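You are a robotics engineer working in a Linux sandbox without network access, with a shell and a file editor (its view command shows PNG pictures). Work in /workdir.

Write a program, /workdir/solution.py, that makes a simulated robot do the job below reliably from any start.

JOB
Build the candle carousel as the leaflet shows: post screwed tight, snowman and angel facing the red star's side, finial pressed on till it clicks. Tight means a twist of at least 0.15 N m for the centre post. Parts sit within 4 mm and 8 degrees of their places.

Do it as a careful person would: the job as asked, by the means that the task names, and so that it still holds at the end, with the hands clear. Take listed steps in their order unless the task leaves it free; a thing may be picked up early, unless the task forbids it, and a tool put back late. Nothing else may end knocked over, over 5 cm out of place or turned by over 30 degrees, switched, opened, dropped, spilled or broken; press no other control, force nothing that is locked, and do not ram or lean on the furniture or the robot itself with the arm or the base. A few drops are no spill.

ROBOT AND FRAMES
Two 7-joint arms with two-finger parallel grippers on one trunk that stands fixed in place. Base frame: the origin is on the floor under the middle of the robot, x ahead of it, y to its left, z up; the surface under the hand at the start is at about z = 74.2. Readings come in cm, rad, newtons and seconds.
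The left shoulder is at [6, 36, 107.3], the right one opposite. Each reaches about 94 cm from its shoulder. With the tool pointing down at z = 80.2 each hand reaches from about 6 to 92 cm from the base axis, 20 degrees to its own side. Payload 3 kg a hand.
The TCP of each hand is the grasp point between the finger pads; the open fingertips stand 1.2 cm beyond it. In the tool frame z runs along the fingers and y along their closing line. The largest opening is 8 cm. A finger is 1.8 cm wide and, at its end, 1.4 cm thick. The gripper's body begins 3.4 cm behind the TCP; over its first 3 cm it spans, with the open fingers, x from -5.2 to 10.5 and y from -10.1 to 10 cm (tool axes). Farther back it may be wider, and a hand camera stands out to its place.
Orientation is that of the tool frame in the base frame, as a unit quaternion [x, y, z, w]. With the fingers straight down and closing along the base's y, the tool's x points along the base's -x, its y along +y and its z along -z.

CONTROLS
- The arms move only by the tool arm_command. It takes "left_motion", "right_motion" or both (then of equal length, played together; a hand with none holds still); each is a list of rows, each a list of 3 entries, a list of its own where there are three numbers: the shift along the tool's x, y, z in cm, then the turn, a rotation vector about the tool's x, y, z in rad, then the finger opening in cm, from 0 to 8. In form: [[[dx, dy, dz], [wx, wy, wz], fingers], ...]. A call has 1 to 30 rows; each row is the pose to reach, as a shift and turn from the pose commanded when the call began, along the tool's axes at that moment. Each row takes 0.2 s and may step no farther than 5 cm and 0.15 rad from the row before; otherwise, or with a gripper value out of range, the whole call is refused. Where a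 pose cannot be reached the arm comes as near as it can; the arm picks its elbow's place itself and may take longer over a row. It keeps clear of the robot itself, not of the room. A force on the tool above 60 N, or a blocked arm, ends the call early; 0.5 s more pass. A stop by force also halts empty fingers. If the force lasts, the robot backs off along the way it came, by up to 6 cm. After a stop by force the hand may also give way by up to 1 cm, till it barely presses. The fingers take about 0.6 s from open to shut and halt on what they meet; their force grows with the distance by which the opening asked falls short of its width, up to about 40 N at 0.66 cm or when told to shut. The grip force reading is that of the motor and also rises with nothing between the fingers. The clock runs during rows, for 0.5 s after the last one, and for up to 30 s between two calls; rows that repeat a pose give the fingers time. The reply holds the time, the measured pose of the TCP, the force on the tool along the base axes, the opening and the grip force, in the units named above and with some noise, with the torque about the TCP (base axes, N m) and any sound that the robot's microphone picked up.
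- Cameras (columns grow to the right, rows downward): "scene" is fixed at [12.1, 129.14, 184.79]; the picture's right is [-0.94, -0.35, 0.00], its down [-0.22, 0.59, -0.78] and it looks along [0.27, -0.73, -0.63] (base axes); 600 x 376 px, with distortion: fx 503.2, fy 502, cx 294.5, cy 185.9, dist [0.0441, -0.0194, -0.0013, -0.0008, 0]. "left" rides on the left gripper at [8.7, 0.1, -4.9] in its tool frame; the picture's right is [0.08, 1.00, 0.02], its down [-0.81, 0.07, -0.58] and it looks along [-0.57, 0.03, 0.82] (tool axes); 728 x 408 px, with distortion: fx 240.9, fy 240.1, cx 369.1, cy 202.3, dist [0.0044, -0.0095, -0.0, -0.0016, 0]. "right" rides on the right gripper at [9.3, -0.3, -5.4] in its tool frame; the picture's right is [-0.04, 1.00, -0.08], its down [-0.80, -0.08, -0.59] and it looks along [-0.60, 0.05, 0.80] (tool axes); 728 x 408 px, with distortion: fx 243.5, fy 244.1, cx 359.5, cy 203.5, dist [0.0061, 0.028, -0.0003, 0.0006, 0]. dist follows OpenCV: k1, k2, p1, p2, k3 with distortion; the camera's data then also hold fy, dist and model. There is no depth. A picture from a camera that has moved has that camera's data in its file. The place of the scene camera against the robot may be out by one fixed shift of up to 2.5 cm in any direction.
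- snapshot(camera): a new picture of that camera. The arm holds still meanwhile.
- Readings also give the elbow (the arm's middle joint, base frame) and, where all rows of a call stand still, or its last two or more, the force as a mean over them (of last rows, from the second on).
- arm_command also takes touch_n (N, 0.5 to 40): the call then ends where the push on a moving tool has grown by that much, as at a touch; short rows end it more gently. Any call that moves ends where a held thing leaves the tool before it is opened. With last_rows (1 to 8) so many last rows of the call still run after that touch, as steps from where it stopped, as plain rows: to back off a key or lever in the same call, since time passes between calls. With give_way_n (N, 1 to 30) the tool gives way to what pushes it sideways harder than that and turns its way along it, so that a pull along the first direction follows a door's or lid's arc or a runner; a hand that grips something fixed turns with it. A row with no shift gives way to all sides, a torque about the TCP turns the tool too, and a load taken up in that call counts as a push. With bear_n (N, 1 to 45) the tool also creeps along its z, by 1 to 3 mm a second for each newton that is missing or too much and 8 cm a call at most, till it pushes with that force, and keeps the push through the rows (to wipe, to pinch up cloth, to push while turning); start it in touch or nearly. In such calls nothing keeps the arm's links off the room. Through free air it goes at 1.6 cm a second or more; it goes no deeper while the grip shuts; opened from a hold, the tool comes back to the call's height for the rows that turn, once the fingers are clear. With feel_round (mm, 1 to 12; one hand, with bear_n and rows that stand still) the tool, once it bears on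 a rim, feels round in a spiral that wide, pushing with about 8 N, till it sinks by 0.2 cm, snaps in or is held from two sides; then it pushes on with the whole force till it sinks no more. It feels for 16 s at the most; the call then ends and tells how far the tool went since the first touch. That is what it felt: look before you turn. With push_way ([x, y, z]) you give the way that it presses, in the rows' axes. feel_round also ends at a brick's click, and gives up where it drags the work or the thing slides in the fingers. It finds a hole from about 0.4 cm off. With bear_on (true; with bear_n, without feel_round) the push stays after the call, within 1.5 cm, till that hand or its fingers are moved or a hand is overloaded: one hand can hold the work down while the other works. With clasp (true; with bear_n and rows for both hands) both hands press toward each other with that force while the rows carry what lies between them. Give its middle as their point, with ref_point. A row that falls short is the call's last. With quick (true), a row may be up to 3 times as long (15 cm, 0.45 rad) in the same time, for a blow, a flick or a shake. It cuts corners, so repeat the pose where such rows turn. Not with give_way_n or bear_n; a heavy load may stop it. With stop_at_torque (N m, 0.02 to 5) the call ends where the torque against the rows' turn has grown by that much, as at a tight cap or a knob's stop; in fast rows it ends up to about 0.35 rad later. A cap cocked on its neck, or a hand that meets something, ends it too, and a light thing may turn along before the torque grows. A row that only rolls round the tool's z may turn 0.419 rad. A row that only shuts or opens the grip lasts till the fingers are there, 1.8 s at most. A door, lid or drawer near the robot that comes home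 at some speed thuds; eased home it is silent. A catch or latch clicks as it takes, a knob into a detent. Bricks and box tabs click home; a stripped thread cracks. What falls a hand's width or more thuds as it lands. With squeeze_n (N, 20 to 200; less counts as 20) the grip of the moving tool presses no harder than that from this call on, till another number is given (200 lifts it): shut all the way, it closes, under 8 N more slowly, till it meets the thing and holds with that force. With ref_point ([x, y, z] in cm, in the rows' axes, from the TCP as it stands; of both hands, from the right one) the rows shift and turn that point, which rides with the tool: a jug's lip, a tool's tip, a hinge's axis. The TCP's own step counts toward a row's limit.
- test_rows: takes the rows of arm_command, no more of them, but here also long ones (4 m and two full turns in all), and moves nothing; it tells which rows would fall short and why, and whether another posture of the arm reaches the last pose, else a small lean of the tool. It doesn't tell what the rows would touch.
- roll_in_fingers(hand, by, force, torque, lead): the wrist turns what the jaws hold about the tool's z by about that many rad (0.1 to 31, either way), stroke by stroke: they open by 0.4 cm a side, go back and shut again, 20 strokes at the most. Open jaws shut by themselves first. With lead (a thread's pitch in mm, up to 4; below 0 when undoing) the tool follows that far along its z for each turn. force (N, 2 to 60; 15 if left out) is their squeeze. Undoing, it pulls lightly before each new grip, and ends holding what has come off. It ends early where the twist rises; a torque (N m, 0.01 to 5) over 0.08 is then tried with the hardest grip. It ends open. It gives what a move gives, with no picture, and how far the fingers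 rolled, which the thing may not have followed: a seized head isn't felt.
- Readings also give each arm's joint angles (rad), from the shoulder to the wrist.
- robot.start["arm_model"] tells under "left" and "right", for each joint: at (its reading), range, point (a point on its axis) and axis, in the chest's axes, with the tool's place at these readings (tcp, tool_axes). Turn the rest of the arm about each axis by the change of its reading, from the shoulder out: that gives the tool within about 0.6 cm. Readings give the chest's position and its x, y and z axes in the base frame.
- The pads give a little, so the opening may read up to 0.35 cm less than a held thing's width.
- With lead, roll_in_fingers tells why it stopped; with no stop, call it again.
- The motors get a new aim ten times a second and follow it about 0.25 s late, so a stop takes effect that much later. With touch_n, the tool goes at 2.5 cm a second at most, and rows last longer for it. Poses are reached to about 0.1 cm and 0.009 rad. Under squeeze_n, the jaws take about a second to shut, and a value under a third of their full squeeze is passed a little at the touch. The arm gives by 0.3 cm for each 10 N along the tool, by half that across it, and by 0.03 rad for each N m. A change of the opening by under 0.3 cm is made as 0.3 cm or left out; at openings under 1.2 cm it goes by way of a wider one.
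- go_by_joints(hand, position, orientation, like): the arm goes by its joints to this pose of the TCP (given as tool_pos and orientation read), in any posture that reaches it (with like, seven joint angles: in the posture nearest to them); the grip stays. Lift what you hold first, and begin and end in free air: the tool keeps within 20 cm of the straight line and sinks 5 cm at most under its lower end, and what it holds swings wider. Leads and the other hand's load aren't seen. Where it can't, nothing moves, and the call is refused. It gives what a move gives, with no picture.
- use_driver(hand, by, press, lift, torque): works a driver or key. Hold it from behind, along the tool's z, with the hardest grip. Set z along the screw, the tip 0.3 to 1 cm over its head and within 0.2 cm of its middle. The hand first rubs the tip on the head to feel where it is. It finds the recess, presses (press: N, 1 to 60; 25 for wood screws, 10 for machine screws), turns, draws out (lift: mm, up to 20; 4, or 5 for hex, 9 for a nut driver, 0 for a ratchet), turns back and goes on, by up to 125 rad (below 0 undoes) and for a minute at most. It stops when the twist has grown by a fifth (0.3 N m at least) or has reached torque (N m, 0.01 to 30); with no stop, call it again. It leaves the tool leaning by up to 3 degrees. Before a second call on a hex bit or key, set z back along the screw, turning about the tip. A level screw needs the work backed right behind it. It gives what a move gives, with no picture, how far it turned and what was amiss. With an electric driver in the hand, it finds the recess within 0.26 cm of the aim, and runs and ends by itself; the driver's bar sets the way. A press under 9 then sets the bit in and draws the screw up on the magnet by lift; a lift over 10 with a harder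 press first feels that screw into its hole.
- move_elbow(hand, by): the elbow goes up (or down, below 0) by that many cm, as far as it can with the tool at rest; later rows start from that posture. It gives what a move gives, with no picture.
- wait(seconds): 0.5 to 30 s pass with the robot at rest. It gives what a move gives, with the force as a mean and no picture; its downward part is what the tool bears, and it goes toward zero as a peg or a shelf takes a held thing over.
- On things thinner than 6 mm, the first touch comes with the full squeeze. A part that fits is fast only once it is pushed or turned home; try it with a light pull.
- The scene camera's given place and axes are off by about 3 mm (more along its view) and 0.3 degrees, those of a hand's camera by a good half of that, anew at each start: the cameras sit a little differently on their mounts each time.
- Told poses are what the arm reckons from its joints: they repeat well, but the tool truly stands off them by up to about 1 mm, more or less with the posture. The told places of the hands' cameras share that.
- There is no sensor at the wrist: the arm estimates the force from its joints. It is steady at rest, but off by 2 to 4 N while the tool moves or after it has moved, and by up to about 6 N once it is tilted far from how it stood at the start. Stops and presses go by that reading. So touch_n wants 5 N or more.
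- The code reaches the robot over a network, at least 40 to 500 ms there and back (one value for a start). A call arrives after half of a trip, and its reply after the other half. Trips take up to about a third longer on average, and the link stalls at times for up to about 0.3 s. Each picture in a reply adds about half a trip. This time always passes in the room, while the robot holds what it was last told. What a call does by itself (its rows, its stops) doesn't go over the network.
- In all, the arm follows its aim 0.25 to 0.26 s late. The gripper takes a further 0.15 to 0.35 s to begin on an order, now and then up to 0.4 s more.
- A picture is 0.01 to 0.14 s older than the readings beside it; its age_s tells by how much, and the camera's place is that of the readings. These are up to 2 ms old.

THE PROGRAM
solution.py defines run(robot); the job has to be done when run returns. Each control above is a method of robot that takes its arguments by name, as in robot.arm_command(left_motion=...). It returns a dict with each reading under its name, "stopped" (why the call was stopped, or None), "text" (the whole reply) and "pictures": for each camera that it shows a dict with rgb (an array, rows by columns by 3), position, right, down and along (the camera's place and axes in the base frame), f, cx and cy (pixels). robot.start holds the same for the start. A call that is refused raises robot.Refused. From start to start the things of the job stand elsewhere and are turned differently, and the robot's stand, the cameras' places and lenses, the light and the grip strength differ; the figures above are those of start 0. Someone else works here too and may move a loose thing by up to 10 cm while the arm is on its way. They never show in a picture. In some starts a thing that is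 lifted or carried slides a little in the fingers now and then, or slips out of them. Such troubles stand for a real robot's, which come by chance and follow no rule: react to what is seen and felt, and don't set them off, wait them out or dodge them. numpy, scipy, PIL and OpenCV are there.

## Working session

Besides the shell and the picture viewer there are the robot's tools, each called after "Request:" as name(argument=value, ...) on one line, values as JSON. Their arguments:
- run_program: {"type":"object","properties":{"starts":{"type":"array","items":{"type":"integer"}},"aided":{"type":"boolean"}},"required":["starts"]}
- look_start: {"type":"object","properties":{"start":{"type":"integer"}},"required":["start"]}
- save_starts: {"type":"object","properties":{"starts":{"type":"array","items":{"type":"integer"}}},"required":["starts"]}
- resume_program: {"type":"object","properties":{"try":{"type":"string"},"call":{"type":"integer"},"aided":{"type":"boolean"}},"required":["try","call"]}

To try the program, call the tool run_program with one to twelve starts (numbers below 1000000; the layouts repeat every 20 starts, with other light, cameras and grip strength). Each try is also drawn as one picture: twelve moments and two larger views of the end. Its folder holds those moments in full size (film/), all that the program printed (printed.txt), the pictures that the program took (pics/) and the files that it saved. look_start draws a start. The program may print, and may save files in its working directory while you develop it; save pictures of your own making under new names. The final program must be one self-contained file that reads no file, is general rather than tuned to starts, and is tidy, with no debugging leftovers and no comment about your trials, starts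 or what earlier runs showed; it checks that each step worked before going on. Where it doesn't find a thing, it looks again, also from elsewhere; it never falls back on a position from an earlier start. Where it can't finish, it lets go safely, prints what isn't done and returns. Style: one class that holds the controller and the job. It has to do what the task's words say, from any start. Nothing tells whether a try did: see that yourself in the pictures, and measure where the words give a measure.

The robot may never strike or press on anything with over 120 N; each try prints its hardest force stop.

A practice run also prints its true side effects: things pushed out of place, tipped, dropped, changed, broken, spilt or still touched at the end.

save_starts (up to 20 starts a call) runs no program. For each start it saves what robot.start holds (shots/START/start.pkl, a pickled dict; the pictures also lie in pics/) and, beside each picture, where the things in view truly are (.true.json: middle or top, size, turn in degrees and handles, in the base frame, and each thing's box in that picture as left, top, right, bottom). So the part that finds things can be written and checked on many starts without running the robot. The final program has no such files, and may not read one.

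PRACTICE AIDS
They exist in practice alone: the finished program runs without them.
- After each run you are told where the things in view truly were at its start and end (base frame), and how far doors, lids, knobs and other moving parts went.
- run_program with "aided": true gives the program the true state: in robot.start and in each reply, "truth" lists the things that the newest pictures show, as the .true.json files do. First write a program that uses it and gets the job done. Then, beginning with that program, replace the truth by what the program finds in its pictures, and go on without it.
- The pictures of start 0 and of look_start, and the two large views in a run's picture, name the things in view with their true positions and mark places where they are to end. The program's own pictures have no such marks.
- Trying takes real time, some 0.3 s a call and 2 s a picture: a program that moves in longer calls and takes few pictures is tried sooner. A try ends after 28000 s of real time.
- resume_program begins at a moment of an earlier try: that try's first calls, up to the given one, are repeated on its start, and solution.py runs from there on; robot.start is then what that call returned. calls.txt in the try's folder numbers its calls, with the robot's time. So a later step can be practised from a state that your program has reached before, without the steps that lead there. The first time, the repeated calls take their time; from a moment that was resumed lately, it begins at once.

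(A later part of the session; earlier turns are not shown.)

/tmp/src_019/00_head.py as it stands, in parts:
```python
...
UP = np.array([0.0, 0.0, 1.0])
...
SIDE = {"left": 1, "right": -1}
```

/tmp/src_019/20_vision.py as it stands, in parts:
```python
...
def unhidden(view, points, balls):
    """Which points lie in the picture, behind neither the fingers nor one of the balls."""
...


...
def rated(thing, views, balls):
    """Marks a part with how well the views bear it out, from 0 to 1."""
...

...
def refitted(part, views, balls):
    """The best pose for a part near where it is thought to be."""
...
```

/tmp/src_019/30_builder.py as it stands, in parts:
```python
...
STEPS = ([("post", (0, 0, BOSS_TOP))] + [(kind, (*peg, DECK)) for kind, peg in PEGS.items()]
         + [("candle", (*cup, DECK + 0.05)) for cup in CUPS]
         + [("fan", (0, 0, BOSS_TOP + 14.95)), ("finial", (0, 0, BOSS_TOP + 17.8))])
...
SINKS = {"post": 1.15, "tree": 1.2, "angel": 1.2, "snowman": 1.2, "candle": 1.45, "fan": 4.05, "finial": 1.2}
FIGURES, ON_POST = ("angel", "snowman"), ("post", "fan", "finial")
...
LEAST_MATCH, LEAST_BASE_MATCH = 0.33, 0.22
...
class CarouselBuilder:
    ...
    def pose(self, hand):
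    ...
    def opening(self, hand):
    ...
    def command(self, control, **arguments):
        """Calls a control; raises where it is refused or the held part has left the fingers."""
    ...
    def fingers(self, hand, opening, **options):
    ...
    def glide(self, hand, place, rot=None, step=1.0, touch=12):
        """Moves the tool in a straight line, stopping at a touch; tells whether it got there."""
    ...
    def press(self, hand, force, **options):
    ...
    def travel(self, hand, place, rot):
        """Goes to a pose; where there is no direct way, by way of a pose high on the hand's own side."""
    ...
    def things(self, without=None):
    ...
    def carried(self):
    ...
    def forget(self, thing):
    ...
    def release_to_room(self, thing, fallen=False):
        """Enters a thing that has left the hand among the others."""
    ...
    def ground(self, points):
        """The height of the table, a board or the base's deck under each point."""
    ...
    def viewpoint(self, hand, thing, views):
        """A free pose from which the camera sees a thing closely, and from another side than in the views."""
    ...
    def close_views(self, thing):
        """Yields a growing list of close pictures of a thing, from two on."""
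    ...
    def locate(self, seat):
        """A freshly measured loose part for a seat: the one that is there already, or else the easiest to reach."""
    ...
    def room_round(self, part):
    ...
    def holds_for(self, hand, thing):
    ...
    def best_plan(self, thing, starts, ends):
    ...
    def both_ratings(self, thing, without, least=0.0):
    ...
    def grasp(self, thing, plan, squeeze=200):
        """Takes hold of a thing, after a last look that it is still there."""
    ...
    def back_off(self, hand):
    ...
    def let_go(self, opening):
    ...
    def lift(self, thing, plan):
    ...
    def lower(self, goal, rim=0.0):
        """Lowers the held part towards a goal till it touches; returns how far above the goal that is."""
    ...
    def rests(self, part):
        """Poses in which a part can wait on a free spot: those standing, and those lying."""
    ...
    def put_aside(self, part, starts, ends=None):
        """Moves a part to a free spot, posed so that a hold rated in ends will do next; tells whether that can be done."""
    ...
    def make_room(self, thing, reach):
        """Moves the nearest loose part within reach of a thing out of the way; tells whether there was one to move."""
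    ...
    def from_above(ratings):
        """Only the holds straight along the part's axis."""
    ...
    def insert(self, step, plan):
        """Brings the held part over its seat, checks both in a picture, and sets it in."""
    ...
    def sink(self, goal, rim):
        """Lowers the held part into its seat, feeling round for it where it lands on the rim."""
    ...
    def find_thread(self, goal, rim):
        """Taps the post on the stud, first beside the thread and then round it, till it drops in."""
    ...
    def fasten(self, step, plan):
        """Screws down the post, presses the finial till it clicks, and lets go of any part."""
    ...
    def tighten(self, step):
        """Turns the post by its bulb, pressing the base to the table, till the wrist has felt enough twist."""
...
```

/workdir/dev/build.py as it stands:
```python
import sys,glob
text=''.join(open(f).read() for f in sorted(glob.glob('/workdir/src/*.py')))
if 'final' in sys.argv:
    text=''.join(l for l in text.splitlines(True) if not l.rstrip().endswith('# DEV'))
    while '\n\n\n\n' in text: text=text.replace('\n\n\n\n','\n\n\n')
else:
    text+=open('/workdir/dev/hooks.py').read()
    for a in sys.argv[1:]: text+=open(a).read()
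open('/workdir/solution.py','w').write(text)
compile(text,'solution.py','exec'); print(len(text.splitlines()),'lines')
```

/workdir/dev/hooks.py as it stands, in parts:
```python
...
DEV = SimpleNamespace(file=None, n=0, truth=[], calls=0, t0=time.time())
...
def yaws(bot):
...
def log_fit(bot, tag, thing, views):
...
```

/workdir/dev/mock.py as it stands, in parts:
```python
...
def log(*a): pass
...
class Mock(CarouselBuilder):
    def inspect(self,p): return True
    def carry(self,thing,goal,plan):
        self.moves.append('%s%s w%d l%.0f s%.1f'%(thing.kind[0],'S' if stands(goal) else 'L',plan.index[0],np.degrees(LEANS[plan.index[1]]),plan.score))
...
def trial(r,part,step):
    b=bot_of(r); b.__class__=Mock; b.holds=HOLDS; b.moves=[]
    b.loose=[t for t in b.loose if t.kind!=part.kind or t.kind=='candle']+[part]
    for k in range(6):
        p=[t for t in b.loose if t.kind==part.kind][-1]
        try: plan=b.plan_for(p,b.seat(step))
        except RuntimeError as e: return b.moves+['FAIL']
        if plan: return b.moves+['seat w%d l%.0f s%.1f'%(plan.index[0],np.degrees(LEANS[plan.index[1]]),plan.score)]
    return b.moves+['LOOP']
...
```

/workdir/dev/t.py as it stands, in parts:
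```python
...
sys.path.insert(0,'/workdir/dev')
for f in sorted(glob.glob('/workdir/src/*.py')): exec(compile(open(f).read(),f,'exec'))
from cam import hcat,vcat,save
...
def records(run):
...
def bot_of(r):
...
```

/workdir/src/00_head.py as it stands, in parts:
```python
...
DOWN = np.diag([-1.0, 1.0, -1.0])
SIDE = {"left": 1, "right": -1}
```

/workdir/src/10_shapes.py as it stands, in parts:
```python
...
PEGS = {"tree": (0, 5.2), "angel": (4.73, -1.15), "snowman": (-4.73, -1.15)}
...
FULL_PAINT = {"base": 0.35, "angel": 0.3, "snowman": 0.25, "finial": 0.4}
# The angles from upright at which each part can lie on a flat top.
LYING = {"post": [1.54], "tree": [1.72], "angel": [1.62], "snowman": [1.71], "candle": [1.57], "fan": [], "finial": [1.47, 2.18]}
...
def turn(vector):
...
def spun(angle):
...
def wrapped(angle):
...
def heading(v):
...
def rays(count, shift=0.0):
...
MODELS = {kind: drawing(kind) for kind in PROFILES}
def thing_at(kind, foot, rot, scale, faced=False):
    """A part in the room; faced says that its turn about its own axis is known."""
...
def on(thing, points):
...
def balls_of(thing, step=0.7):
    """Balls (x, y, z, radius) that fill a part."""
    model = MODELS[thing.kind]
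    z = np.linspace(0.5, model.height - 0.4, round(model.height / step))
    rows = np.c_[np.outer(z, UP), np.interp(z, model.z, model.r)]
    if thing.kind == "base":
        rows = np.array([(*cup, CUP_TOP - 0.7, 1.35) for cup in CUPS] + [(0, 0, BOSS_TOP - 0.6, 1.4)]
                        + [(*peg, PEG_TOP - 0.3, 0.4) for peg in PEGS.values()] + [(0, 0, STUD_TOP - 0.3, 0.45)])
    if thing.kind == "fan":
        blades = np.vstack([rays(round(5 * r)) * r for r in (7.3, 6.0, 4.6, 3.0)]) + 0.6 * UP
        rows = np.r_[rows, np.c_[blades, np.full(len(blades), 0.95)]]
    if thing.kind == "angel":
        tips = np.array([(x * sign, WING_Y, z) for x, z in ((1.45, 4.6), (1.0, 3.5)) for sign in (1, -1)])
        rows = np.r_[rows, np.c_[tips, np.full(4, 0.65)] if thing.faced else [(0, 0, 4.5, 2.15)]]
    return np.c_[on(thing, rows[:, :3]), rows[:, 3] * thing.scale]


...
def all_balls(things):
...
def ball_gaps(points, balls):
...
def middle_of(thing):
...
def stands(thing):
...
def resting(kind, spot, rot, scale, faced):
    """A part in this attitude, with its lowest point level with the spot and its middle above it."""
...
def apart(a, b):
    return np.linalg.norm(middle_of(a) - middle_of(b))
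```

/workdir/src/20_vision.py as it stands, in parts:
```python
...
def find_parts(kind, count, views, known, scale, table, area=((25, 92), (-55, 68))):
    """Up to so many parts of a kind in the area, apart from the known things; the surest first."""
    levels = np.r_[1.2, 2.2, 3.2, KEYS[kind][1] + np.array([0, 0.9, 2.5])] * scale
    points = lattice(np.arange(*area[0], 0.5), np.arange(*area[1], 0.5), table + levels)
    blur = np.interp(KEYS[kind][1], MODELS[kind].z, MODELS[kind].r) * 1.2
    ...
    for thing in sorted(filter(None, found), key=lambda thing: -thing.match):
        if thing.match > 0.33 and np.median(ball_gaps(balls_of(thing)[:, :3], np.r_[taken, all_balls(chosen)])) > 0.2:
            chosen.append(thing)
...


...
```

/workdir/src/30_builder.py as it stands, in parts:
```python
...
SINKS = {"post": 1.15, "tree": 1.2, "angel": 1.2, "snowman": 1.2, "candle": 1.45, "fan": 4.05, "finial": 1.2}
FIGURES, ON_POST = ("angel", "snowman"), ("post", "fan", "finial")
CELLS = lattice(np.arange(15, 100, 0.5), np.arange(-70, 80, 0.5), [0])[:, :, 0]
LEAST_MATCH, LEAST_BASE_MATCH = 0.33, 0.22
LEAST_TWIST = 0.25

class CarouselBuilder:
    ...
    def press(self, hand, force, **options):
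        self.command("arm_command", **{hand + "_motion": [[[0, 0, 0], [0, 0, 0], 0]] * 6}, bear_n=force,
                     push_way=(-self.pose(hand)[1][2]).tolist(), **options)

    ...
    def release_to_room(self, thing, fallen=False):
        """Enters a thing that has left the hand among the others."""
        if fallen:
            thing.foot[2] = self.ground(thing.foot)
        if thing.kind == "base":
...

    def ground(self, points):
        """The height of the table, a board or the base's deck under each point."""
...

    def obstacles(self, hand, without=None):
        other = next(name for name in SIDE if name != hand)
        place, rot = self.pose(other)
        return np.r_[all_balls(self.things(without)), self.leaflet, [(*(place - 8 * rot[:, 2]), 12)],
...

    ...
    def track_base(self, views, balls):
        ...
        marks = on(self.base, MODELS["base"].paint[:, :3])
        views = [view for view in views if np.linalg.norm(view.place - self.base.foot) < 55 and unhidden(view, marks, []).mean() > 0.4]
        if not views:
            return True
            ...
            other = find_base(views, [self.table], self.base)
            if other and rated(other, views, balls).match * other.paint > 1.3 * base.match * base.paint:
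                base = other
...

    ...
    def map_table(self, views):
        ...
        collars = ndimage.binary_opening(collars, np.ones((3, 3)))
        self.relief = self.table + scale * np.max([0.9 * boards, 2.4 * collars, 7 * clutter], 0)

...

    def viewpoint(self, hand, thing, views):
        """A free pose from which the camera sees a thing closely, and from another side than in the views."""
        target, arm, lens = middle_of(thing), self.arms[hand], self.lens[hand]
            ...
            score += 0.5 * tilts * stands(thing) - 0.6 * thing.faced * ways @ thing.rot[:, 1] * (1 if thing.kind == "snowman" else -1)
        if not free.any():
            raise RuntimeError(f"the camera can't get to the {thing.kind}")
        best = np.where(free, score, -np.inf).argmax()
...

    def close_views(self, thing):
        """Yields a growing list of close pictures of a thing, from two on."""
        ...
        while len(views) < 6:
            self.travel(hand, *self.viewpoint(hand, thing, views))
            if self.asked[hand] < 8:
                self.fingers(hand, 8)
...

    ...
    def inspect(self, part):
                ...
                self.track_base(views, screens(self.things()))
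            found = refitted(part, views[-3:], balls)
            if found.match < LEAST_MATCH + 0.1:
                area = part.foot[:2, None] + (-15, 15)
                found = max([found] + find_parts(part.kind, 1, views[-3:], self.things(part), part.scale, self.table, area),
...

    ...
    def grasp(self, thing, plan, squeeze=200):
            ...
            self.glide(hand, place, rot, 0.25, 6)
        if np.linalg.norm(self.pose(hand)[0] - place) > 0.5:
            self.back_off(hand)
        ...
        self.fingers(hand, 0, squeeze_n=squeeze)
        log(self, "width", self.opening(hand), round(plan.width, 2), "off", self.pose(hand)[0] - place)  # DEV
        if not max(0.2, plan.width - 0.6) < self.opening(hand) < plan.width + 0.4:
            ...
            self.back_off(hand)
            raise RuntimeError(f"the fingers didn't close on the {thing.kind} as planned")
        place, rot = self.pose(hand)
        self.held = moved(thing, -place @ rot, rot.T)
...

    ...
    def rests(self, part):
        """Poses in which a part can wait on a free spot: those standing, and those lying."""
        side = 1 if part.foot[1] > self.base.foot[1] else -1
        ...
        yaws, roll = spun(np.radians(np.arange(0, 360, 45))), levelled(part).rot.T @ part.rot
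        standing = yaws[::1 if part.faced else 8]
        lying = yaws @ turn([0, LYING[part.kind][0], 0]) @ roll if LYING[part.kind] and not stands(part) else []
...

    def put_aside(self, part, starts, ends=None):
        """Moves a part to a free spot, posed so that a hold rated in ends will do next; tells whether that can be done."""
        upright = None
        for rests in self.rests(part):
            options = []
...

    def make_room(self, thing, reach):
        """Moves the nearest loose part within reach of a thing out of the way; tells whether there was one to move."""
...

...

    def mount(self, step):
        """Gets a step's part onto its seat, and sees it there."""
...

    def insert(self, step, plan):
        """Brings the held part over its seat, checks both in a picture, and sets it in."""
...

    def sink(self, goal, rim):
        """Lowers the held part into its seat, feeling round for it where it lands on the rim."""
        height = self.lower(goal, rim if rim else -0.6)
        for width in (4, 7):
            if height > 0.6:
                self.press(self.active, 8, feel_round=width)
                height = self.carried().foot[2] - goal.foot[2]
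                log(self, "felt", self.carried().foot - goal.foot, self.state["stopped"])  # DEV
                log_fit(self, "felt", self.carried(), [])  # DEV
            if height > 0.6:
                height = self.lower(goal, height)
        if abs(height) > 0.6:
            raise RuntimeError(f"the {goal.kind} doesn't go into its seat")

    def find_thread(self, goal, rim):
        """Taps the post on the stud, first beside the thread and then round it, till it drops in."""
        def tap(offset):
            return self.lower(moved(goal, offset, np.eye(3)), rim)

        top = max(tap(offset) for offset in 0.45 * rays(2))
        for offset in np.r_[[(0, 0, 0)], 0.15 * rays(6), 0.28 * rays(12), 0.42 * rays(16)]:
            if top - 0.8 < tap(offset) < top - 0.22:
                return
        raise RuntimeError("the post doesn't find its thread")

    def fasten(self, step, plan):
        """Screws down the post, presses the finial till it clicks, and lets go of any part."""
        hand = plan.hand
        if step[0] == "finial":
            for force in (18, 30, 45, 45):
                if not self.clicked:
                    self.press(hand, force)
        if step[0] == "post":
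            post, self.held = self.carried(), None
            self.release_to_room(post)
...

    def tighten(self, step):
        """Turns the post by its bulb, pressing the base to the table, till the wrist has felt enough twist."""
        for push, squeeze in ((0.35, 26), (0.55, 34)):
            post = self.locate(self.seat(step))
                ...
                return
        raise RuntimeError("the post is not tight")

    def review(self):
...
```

```bash
cd /workdir && cat > dev/ed.py <<'E'
import glob
FILES=sorted(glob.glob('/workdir/src/*.py'))
def sub(a,b):
    hits=[(f,open(f).read()) for f in FILES if a in open(f).read()]
    if sum(t.count(a) for f,t in hits)!=1: return print('FAILED',sum(t.count(a) for f,t in hits),repr(a[:70]))
    f,t=hits[0]; open(f,'w').write(t.replace(a,b))
def between(a,z,b):
    hits=[(f,open(f).read()) for f in FILES if a in open(f).read()]
    if len(hits)!=1 or z not in hits[0][1][hits[0][1].index(a):]: return print('FAILED',repr(a[:70]))
    f,t=hits[0]; i=t.index(a); open(f,'w').write(t[:i]+b+t[t.index(z,i):])
E
cat > /tmp/e1.py <<'E'
exec(open('/workdir/dev/ed.py').read())
sub('''    return np.linalg.norm(middle_of(a) - middle_of(b))
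''','''    return np.linalg.norm(middle_of(a) - middle_of(b))


def overlaps(thing, others):
    """Whether a thing would be mostly inside the others."""
    return np.median(ball_gaps(balls_of(thing)[:, :3], all_balls([other for other in others if other.kind != "fan"]))) < 0.2
''')
sub('''        if thing.match > 0.33 and np.median(ball_gaps(balls_of(thing)[:, :3], np.r_[taken, all_balls(chosen)])) > 0.2:''','''        if thing.match > LEAST_MATCH and not overlaps(thing, known + chosen):''')
sub('LEAST_MATCH, LEAST_BASE_MATCH = 0.33, 0.22\n','')
sub('# The angles from upright at which','LEAST_MATCH, LEAST_BASE_MATCH = 0.33, 0.22\n# The angles from upright at which')
sub('FIGURES, ON_POST = ("angel", "snowman"), ("post", "fan", "finial")','FIGURES, ON_POST, PUSH_FITS = ("angel", "snowman"), ("post", "fan", "finial"), ("candle", "finial")')
sub('''        self.command("arm_command", **{hand + "_motion": [[[0, 0, 0], [0, 0, 0], 0]] * 6}, bear_n=force,''',
'''        """Presses straight down."""
        self.command("arm_command", **{hand + "_motion": [[[0, 0, 0], [0, 0, 0], self.asked[hand]]] * 8}, bear_n=force,''')
between('        if fallen:\n','    def ground(','''        if thing.kind == "base":
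            self.base = thing_at("base", (*thing.foot[:2], self.table), spun(heading(thing.rot[:, 0])), thing.scale)
            return
        if fallen and np.linalg.norm((thing.foot - self.base.foot)[:2]) > 1:
            thing.foot[2] = self.ground(thing.foot)
        self.loose.append(thing)

''')
sub('''        views = [view for view in views if np.linalg.norm(view.place - self.base.foot) < 55 and unhidden(view, marks, []).mean() > 0.4]
''','''        cover = np.array([ball for ball in balls if ball[2] > self.table + 17])
        views = [view for view in views if np.linalg.norm(view.place - self.base.foot) < 55 and unhidden(view, marks, cover).mean() > 0.4]
''')
sub('''            if other and rated(other, views, balls).match * other.paint > 1.3 * base.match * base.paint:''',
'''            if other and rated(other, views, balls).paint > 0.4 and other.match * other.paint > 1.3 * base.match * base.paint:''')
sub('''np.max([0.9 * boards, 2.4 * collars, 7 * clutter], 0)''','''np.max([0.9 * ndimage.binary_dilation(boards), 2.4 * collars, 7 * clutter], 0)''')
between('        if not free.any():\n','    def close_views(','''        return [(places[k], rots[k]) for k in np.argsort(-score) if free[k]]

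    def approach(self, hands, thing, views):
        """Brings the first of these hands that gets there to a viewpoint; returns that hand."""
        for hand in hands:
            for place, rot in self.viewpoints(hand, thing, views)[:15:5]:
                try:
                    self.travel(hand, place, rot)
                    return hand
                except RuntimeError as trouble:
                    print(f"Trying another viewpoint: {trouble}.")
        raise RuntimeError(f"no camera gets to the {thing.kind}")

''')
sub('''    def viewpoint(self, hand, thing, views):
        """A free pose from which the camera sees a thing closely, and from another side than in the views."""''','''    def viewpoints(self, hand, thing, views):
        """Free poses from which the camera sees a thing: first those near it and on another side than the views."""''')
sub('''            self.travel(hand, *self.viewpoint(hand, thing, views))
''','''            hand = self.approach((hand, OTHER[hand]), thing, views)
''')
sub('SIDE = {"left": 1, "right": -1}\n','SIDE, OTHER = {"left": 1, "right": -1}, {"left": "right", "right": "left"}\n')
sub('''        other = next(name for name in SIDE if name != hand)
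''','''        other = OTHER[hand]
''')
sub('''            found = refitted(part, views[-3:], balls)
''','''            found = refitted(part, views[-3:], balls)
            found.match *= not overlaps(found, self.things(part))
''')
between('''        if np.linalg.norm(self.pose(hand)[0] - place) > 0.5:''','        log(self, "width"','''        if np.linalg.norm(self.pose(hand)[0] - place) < 0.5:
            self.fingers(hand, 0, squeeze_n=squeeze)
''')
sub('''            raise RuntimeError(f"the fingers didn't close on the {thing.kind} as planned")
''','''            for name in SIDE:
                self.holds_for(name, thing).merit[plan.index[:2]] -= 1.5
            raise RuntimeError(f"the fingers didn't get round the {thing.kind} as planned")
''')
sub('''free spot: those standing, and those lying."""''','''free spot: standing, or lying about as it lies."""''')
between('''        standing = yaws[::1 if''','    def put_aside(','''        rots = list(yaws[::1 if part.faced else 8])
        for tilt, extra in itertools.product(LYING[part.kind][:not stands(part)], (0, 0.45, -0.45)[:1 + 2 * part.faced]):
            rots += list(yaws @ turn([0, tilt, 0]) @ roll @ spun(extra))
        return [resting(part.kind, spot, rot, part.scale, part.faced) for rot in rots]

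''')
between('        upright = None\n','    def make_room(','''        upright, options = None, []
        for rest in self.rests(part):
            there = self.both_ratings(rest, part)
            upright, first = upright or there, self.best_plan(part, starts, there)
            second, roundabout = self.best_plan(part, there, ends or there), self.best_plan(part, there, upright)
            if first and (second or roundabout):
                options.append((first.score + (second.score if second else roundabout.score - 9) + stands(rest), rest, first))
        if options:
            self.carry(part, *max(options, key=lambda option: option[0])[1:])
        return bool(options)

''')
between('    def mount(self, step):','    def insert(self','''    def plan_for(self, part, seat, choosy):
        """A hold that takes a part to its seat; or None, after moving it or a neighbour to make way for one."""
        starts, ends = self.both_ratings(part, part), self.both_ratings(seat, part)
        if part.kind == "post":
            ends = self.from_above(ends)
        plan = self.best_plan(part, starts, ends)
        cramped = not plan or choosy and plan.score < 2 and (self.room_round(part) < 8 or not stands(part))
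        if cramped and self.put_aside(part, starts, ends):
            return None
        if plan or self.make_room(part, 6) or self.put_aside(part, self.both_ratings(part, part, -0.6), ends):
            return plan
        raise RuntimeError(f"there is no way to take the {part.kind}")

    def plan_in_place(self, part, seat):
        """A hold for a part that is on its seat already."""
        part.rot, part.faced = part.rot if part.faced else seat.rot, True
        starts, ends = self.both_ratings(part, part), self.both_ratings(seat, part)
        plan = self.best_plan(part, starts, self.from_above(ends) if part.kind in ON_POST else ends)
        if not plan:
            raise RuntimeError(f"there is no way to get at the {part.kind}")
        return plan

    def mount(self, step):
        """Gets a step's part onto its seat, and sees it there."""
        kind, tight = step[0], False
        for attempt in range(8):
            part = self.locate(self.seat(step))
            seat = self.seat(step)
            off = part.foot - seat.foot
            askew = np.degrees(abs(wrapped(heading(part.rot[:, 0]) - heading(seat.rot[:, 0])))) * part.faced
            started = (np.linalg.norm(off[:2]) < 0.6 and -0.6 < off[2] < SINKS[kind] * part.scale - 0.25
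                       and part.rot[2, 2] > 0.99 and askew < 17)
            log(self, "mount", kind, off, started, round(askew, 1))  # DEV
            home = {"post": tight, "finial": self.clicked}.get(kind, off[2] < 0.2 + 0.02 * attempt)
            if started and home and askew < 2.5 + 0.5 * attempt:
                self.forget(part)
                self.done.append(step)
                return
            plan = self.plan_in_place(part, seat) if started else self.plan_for(part, seat, attempt == 0)
            if started and kind in PUSH_FITS:
                self.push_home(part, plan)
            elif started:
                self.grasp(part, plan)
                self.sink(thing_at(kind, (*self.carried().foot[:2], seat.foot[2]), seat.rot, seat.scale), -0.6)
            elif plan:
                self.lift(part, plan)
                self.insert(step, plan)
            if self.held and kind == "post":
                self.screw_down(step, plan)
                tight = self.tighten(step)
            elif self.held:
                self.let_go(plan.opening)
        raise RuntimeError(f"the {kind} doesn't sit right")

''')
between('    def sink(self','    def find_thread(self','''    def sink(self, goal, rim):
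        """Lowers the held part into its seat and presses it down, feeling round where it stays on the rim."""
        height = self.lower(goal, rim)
        for options in ({}, {"feel_round": 4}, {"feel_round": 7}):
            if height > 0.6:
                self.press(self.active, 10, **options)
                height = self.carried().foot[2] - goal.foot[2]
                log(self, "felt", options, self.carried().foot - goal.foot, self.state["stopped"])  # DEV
                log_fit(self, "felt", self.carried(), [])  # DEV
            if height > 0.6 and options:
                height = self.lower(goal, height)
        if abs(height) > 0.6:
            raise RuntimeError(f"the {goal.kind} doesn't go into its seat")
        if goal.kind not in ON_POST:
            self.press(self.active, 17 if goal.kind in PUSH_FITS else 9)
            log(self, "pressed", self.carried().foot - goal.foot, self.state[self.active + "_contact_force"])  # DEV

    def push_home(self, part, plan):
        """Presses on a part's tip with nearly shut fingers; on the finial ever harder, till it clicks."""
        hand, rot = plan.hand, part.rot @ plan.rot
        place = on(part, MODELS[part.kind].height * UP) - 1.2 * rot[:, 2]
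        self.fingers(hand, 0.6)
        self.travel(hand, place + 3 * UP, rot)
        if self.glide(hand, place + 0.4 * UP, rot, 0.4, 7) and self.glide(hand, place - 1.4 * UP, rot, 0.15, 6):
            self.back_off(hand)
            raise RuntimeError(f"the fingers missed the tip of the {part.kind}")
        self.clicked = False
        for force in (16, 24, 32, 40, 45, 45) if part.kind == "finial" else (16, 30):
            if not self.clicked:
                self.press(hand, force)
                log(self, "pushed", force, self.pose(hand)[0] - place, self.state[hand + "_contact_force"], self.opening(hand))  # DEV
        self.glide(hand, place + 4 * UP, rot, touch=None)

''')
between('    def fasten(self','    def tighten(self','''    def screw_down(self, step, plan):
        """Rolls the held post down its thread and lets go."""
        post, self.held = self.carried(), None
        self.release_to_room(post)
        for _ in range(2):
            self.command("roll_in_fingers", hand=plan.hand, by=14.5, force=20, lead=1.2)
        self.fingers(plan.hand, plan.opening)
        self.back_off(plan.hand)
        post.foot[2] = self.seat(step).foot[2]

''')
sub('''to the table, till the wrist has felt enough twist."""
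        for push, squeeze in ((0.35, 26), (0.55, 34)):''','''to the table; tells whether the wrist has felt enough twist."""
        for push, squeeze in ((0.4, 30), (0.55, 200)):''')
sub('''                return
        raise RuntimeError("the post is not tight")''','''                return True
        return False''')
E
python /tmp/e1.py; python dev/mock.py angel 0 > /tmp/m1.txt 2>&1 & cd /workdir; python dev/mock.py real 0; wait; cat /tmp/m1.txt
```

```text
Traceback (most recent call last):
  File "/workdir/dev/mock.py", line 28, in <module>
    t=time.time(); print(roll,trial(r,resting('angel',np.array([61,-33,w['table']]),rot,a.scale,True),STEPS[2]),round(time.time()-t),flush=True)
                              ~~~~~^^^^^^^^^^^^^^^^^^^^^^^^^^^^^^^^^^^^^^^^^^^^^^^^^^^^^^^^^^^^^^^^^^^^^^^^^^^^
  File "/workdir/dev/mock.py", line 15, in trial
    try: plan=b.plan_for(p,b.seat(step))
              ~~~~~~~~~~^^^^^^^^^^^^^^^^
TypeError: CarouselBuilder.plan_for() missing 1 required positional argument: 'choosy'Traceback (most recent call last):
  File "/workdir/dev/mock.py", line 35, in <module>
    t=time.time(); print(run[-2:],p.kind,trial(r,p,STEPS[k]),round(time.time()-t),flush=True)
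                                         ~~~~~^^^^^^^^^^^^^^
  File "/workdir/dev/mock.py", line 15, in trial
    try: plan=b.plan_for(p,b.seat(step))
              ~~~~~~~~~~^^^^^^^^^^^^^^^^
TypeError: CarouselBuilder.plan_for() missing 1 required positional argument: 'choosy'
```

```bash
cd /workdir && python - <<'E'
exec(open('/workdir/dev/ed.py').read())
sub('''        self.clicked = False
        for force in (16, 24''','''        for force in (16, 24''')
sub('''        hand, rot = plan.hand, part.rot @ plan.rot
''','''        hand, rot, self.clicked = plan.hand, part.rot @ plan.rot, False
''')
E
sed -i 's/b.plan_for(p,b.seat(step))/b.plan_for(p,b.seat(step),k==0)/; s/b.moves=\[\]$/b.moves=[]; b.relief=np.maximum(b.relief,b.table+0.9*b.base.scale*ndimage.binary_dilation(b.relief>b.table+.5))/' dev/mock.py
python dev/mock.py angel 0 > /tmp/m1.txt 2>&1 & cd /workdir; python dev/mock.py real 0; wait; cat /tmp/m1.txt
```

```text
26 tree ['seat w5 l35 s2.2'] 2
26 angel ['aS w14 l0 s3.6', 'seat w2 l-35 s3.6'] 13
26 snowman ['seat w11 l35 s2.4'] 3
26 fan ['seat w1 l0 s4.2'] 2
26 finial ['fL w5 l80 s1.1', 'seat w5 l42 s3.4'] 17
28 tree ['seat w1 l35 s4.0'] 2
28 angel ['seat w4 l-35 s3.0'] 3
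28 snowman ['seat w8 l-42 s2.5'] 3
28 fan ['seat w0 l0 s4.4'] 2
28 finial ['fL w5 l80 s1.1', 'seat w5 l42 s3.5'] 17
15 tree ['seat w1 l35 s4.0'] 2
15 angel ['seat w4 l-35 s2.7'] 3
15 snowman ['seat w7 l-15 s3.1'] 3
15 fan ['seat w0 l0 s4.4'] 2
15 finial ['seat w5 l42 s3.3'] 2
23 tree ['seat w1 l35 s4.0'] 2
23 angel ['aS w16 l-15 s3.4', 'seat w16 l35 s3.3'] 12
23 snowman ['seat w6 l-25 s2.5'] 2
23 fan ['seat w1 l0 s4.2'] 2
23 finial ['seat w5 l42 s3.3'] 2
-65 ['aS w17 l-70 s-1.6', 'seat w5 l25 s3.1'] 46
-50 ['FAIL'] 43
-40 ['FAIL'] 40
-30 ['FAIL'] 42
-20 ['FAIL'] 43
0 ['aS w17 l-70 s0.0', 'seat w16 l42 s2.9'] 24
25 ['FAIL'] 44
35 ['FAIL'] 44
45 ['FAIL'] 44
180 ['aS w17 l42 s1.3', 'seat w16 l35 s3.3'] 25
```

```bash
cd /workdir && python - <<'E'
exec(open('/workdir/dev/ed.py').read())
sub('''"""Poses in which a part can wait on a free spot: standing, or lying about as it lies."""''','''"""Poses in which a part can be let go on a free spot: standing, lying, or leaning so little that it rights itself."""''')
between('''        for tilt, extra in itertools.product(LYING''','''        return [resting(''','''        for tilt in [] if stands(part) else LYING[part.kind][:1] + [0.33] * (part.kind in PEGS):
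            rots += list(yaws @ turn([0, tilt, 0]) @ roll)
''')
sub('''+ stands(rest), rest, first))''','''+ rest.rot[2, 2] ** 8, rest, first))''')
E
cat >> dev/mock.py <<'E'
E
cat > dev/mock2.py <<'E'
import sys; sys.argv[0]='x'; __name__='m'
exec(open('/workdir/dev/mock.py').read())
rnd=np.random.default_rng(int(sys.argv[1]))
R=records(sys.argv[2])
for k in map(int,sys.argv[3:]):
    r=[r for r in R.values() if len(r['world']['done'])==k and r['world']['held'] and r['world']['base']][0]; r=R[max(n for n in R if n<r['n'])]
    b=bot_of(r); kind=STEPS[k][0]
    for i in range(4):
        while 1:
            rot=spun(rnd.uniform(0,6.3))@turn([0,LYING[kind][0],0])@spun(np.radians(90+rnd.uniform(-60,60)) if kind=='angel' else 0)
            spot=np.array([rnd.uniform(35,78),rnd.uniform(-40,50),0]); spot[2]=b.ground(spot)
            p=resting(kind,spot,rot,b.base.scale,kind=='angel'); B=balls_of(p)
            ring_=(B[:,None,:3]+rays(8)*B[:,None,3:])
            if (b.ground(ring_)==spot[2]).all() and (ball_gaps(B[:,:3],np.r_[all_balls([t for t in b.things() if t.kind!=kind or kind=='candle']),b.leaflet])-B[:,3]).min()>0: break
        t=time.time(); print(kind,spot.round(0),round(np.degrees(heading(rot[:,2]))),trial(r,p,STEPS[k]),round(time.time()-t),flush=True)
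E
python dev/mock.py angel 0 > /tmp/m1.txt 2>&1 & cd /workdir; python dev/mock2.py 0 019_start15 0 1 3 5 9; wait; cat /tmp/m1.txt
```

```text
post [ 47. -36.  74.] -130 ['pS w3 l42 s3.7', 'seat w0 l0 s4.1'] 13
post [66.  9. 74.] -141 ['pS w4 l90 s2.6', 'seat w0 l0 s4.0'] 12
post [ 70. -40.  74.] -22 ['pS w1 l70 s3.8', 'seat w0 l0 s4.1'] 13
post [36. 26. 74.] -51 ['pS w9 l60 s3.6', 'seat w0 l0 s4.0'] 12
tree [72.  9. 74.] 63 ['seat w5 l50 s2.8'] 1
tree [ 53. -37.  74.] 108 ['seat w5 l50 s2.2'] 1
tree [64. 18. 74.] 45 ['seat w5 l50 s2.9'] 1
tree [51. 50. 74.] -138 ['seat w5 l50 s2.1'] 1
snowman [64. 19. 74.] -6 ['sL w4 l-70 s1.5', 'seat w4 l42 s3.8'] 19
snowman [ 52. -28.  74.] -111 ['sL w1 l105 s3.0', 'seat w5 l42 s2.0'] 16
snowman [ 58. -12.  74.] -100 ['sL w16 l90 s1.3', 'seat w5 l42 s2.0'] 16
snowman [50. -5. 74.] -145 ['sL w16 l70 s1.4', 'seat w4 l42 s3.8'] 30
candle [71. 31. 75.] 30 ['cL w17 l90 s1.6', 'seat w5 l50 s2.5'] 11
candle [ 73. -35.  74.] 86 ['cL w4 l90 s2.2', 'seat w5 l42 s2.6'] 11
candle [ 45. -35.  74.] -73 ['cS w11 l42 s2.3', 'seat w0 l15 s4.3'] 11
candle [ 44. -32.  74.] 146 ['seat w5 l42 s2.6'] 2
finial [48. 20. 74.] -151 ['fL w4 l105 s0.3', 'seat w1 l-60 s0.7'] 17
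finial [62. 43. 75.] 38 ['seat w5 l42 s3.6'] 2
finial [76.  5. 74.] 159 ['fL w5 l70 s1.4', 'seat w5 l42 s3.6'] 17
finial [62. 50. 74.] 153 ['fS w5 l25 s1.0', 'seat w0 l0 s4.4'] 17
-65 ['aL w5 l42 s2.6', 'seat w16 l-35 s2.5'] 23
-50 ['aL w5 l50 s1.9', 'seat w16 l-35 s2.5'] 22
-40 ['aL w5 l50 s1.9', 'seat w16 l-35 s2.5'] 23
-30 ['aL w11 l42 s2.1', 'seat w17 l-25 s2.1'] 23
-20 ['aL w11 l42 s1.5', 'seat w16 l35 s2.8'] 23
0 ['aL w5 l42 s2.7', 'seat w16 l42 s2.8'] 23
25 ['aL w11 l42 s2.4', 'seat w16 l50 s2.9'] 23
35 ['aL w11 l42 s2.4', 'seat w16 l50 s2.8'] 23
45 ['aL w4 l-70 s1.2', 'seat w16 l50 s3.2'] 23
180 ['aL w17 l50 s3.0', 'seat w16 l42 s3.2'] 23
```

```bash
cd /workdir && python dev/build.py && cat > dev/sum.py <<'E'
import sys,glob,re,pickle,numpy as np
from types import SimpleNamespace
np.set_printoptions(precision=2,suppress=True)
for d in sorted(glob.glob(f'/workdir/runs/{sys.argv[1]}_*')):
    L=open(d+'/log.txt').read().split('\n')
    print('==',d.split('_')[-1],' '.join(l.split()[0] for l in L if 'STAGE' in l),'|',open(d+'/printed.txt').read().strip().split('\n')[-1][:100])
    for l in L:
        if re.search('TROUBLE|SLID|DETOUR|limit|thud|crack|twist [-0-9]',l): print('  ',re.sub(' +',' ',l)[:130])
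E
```

```text
1771 lines
```

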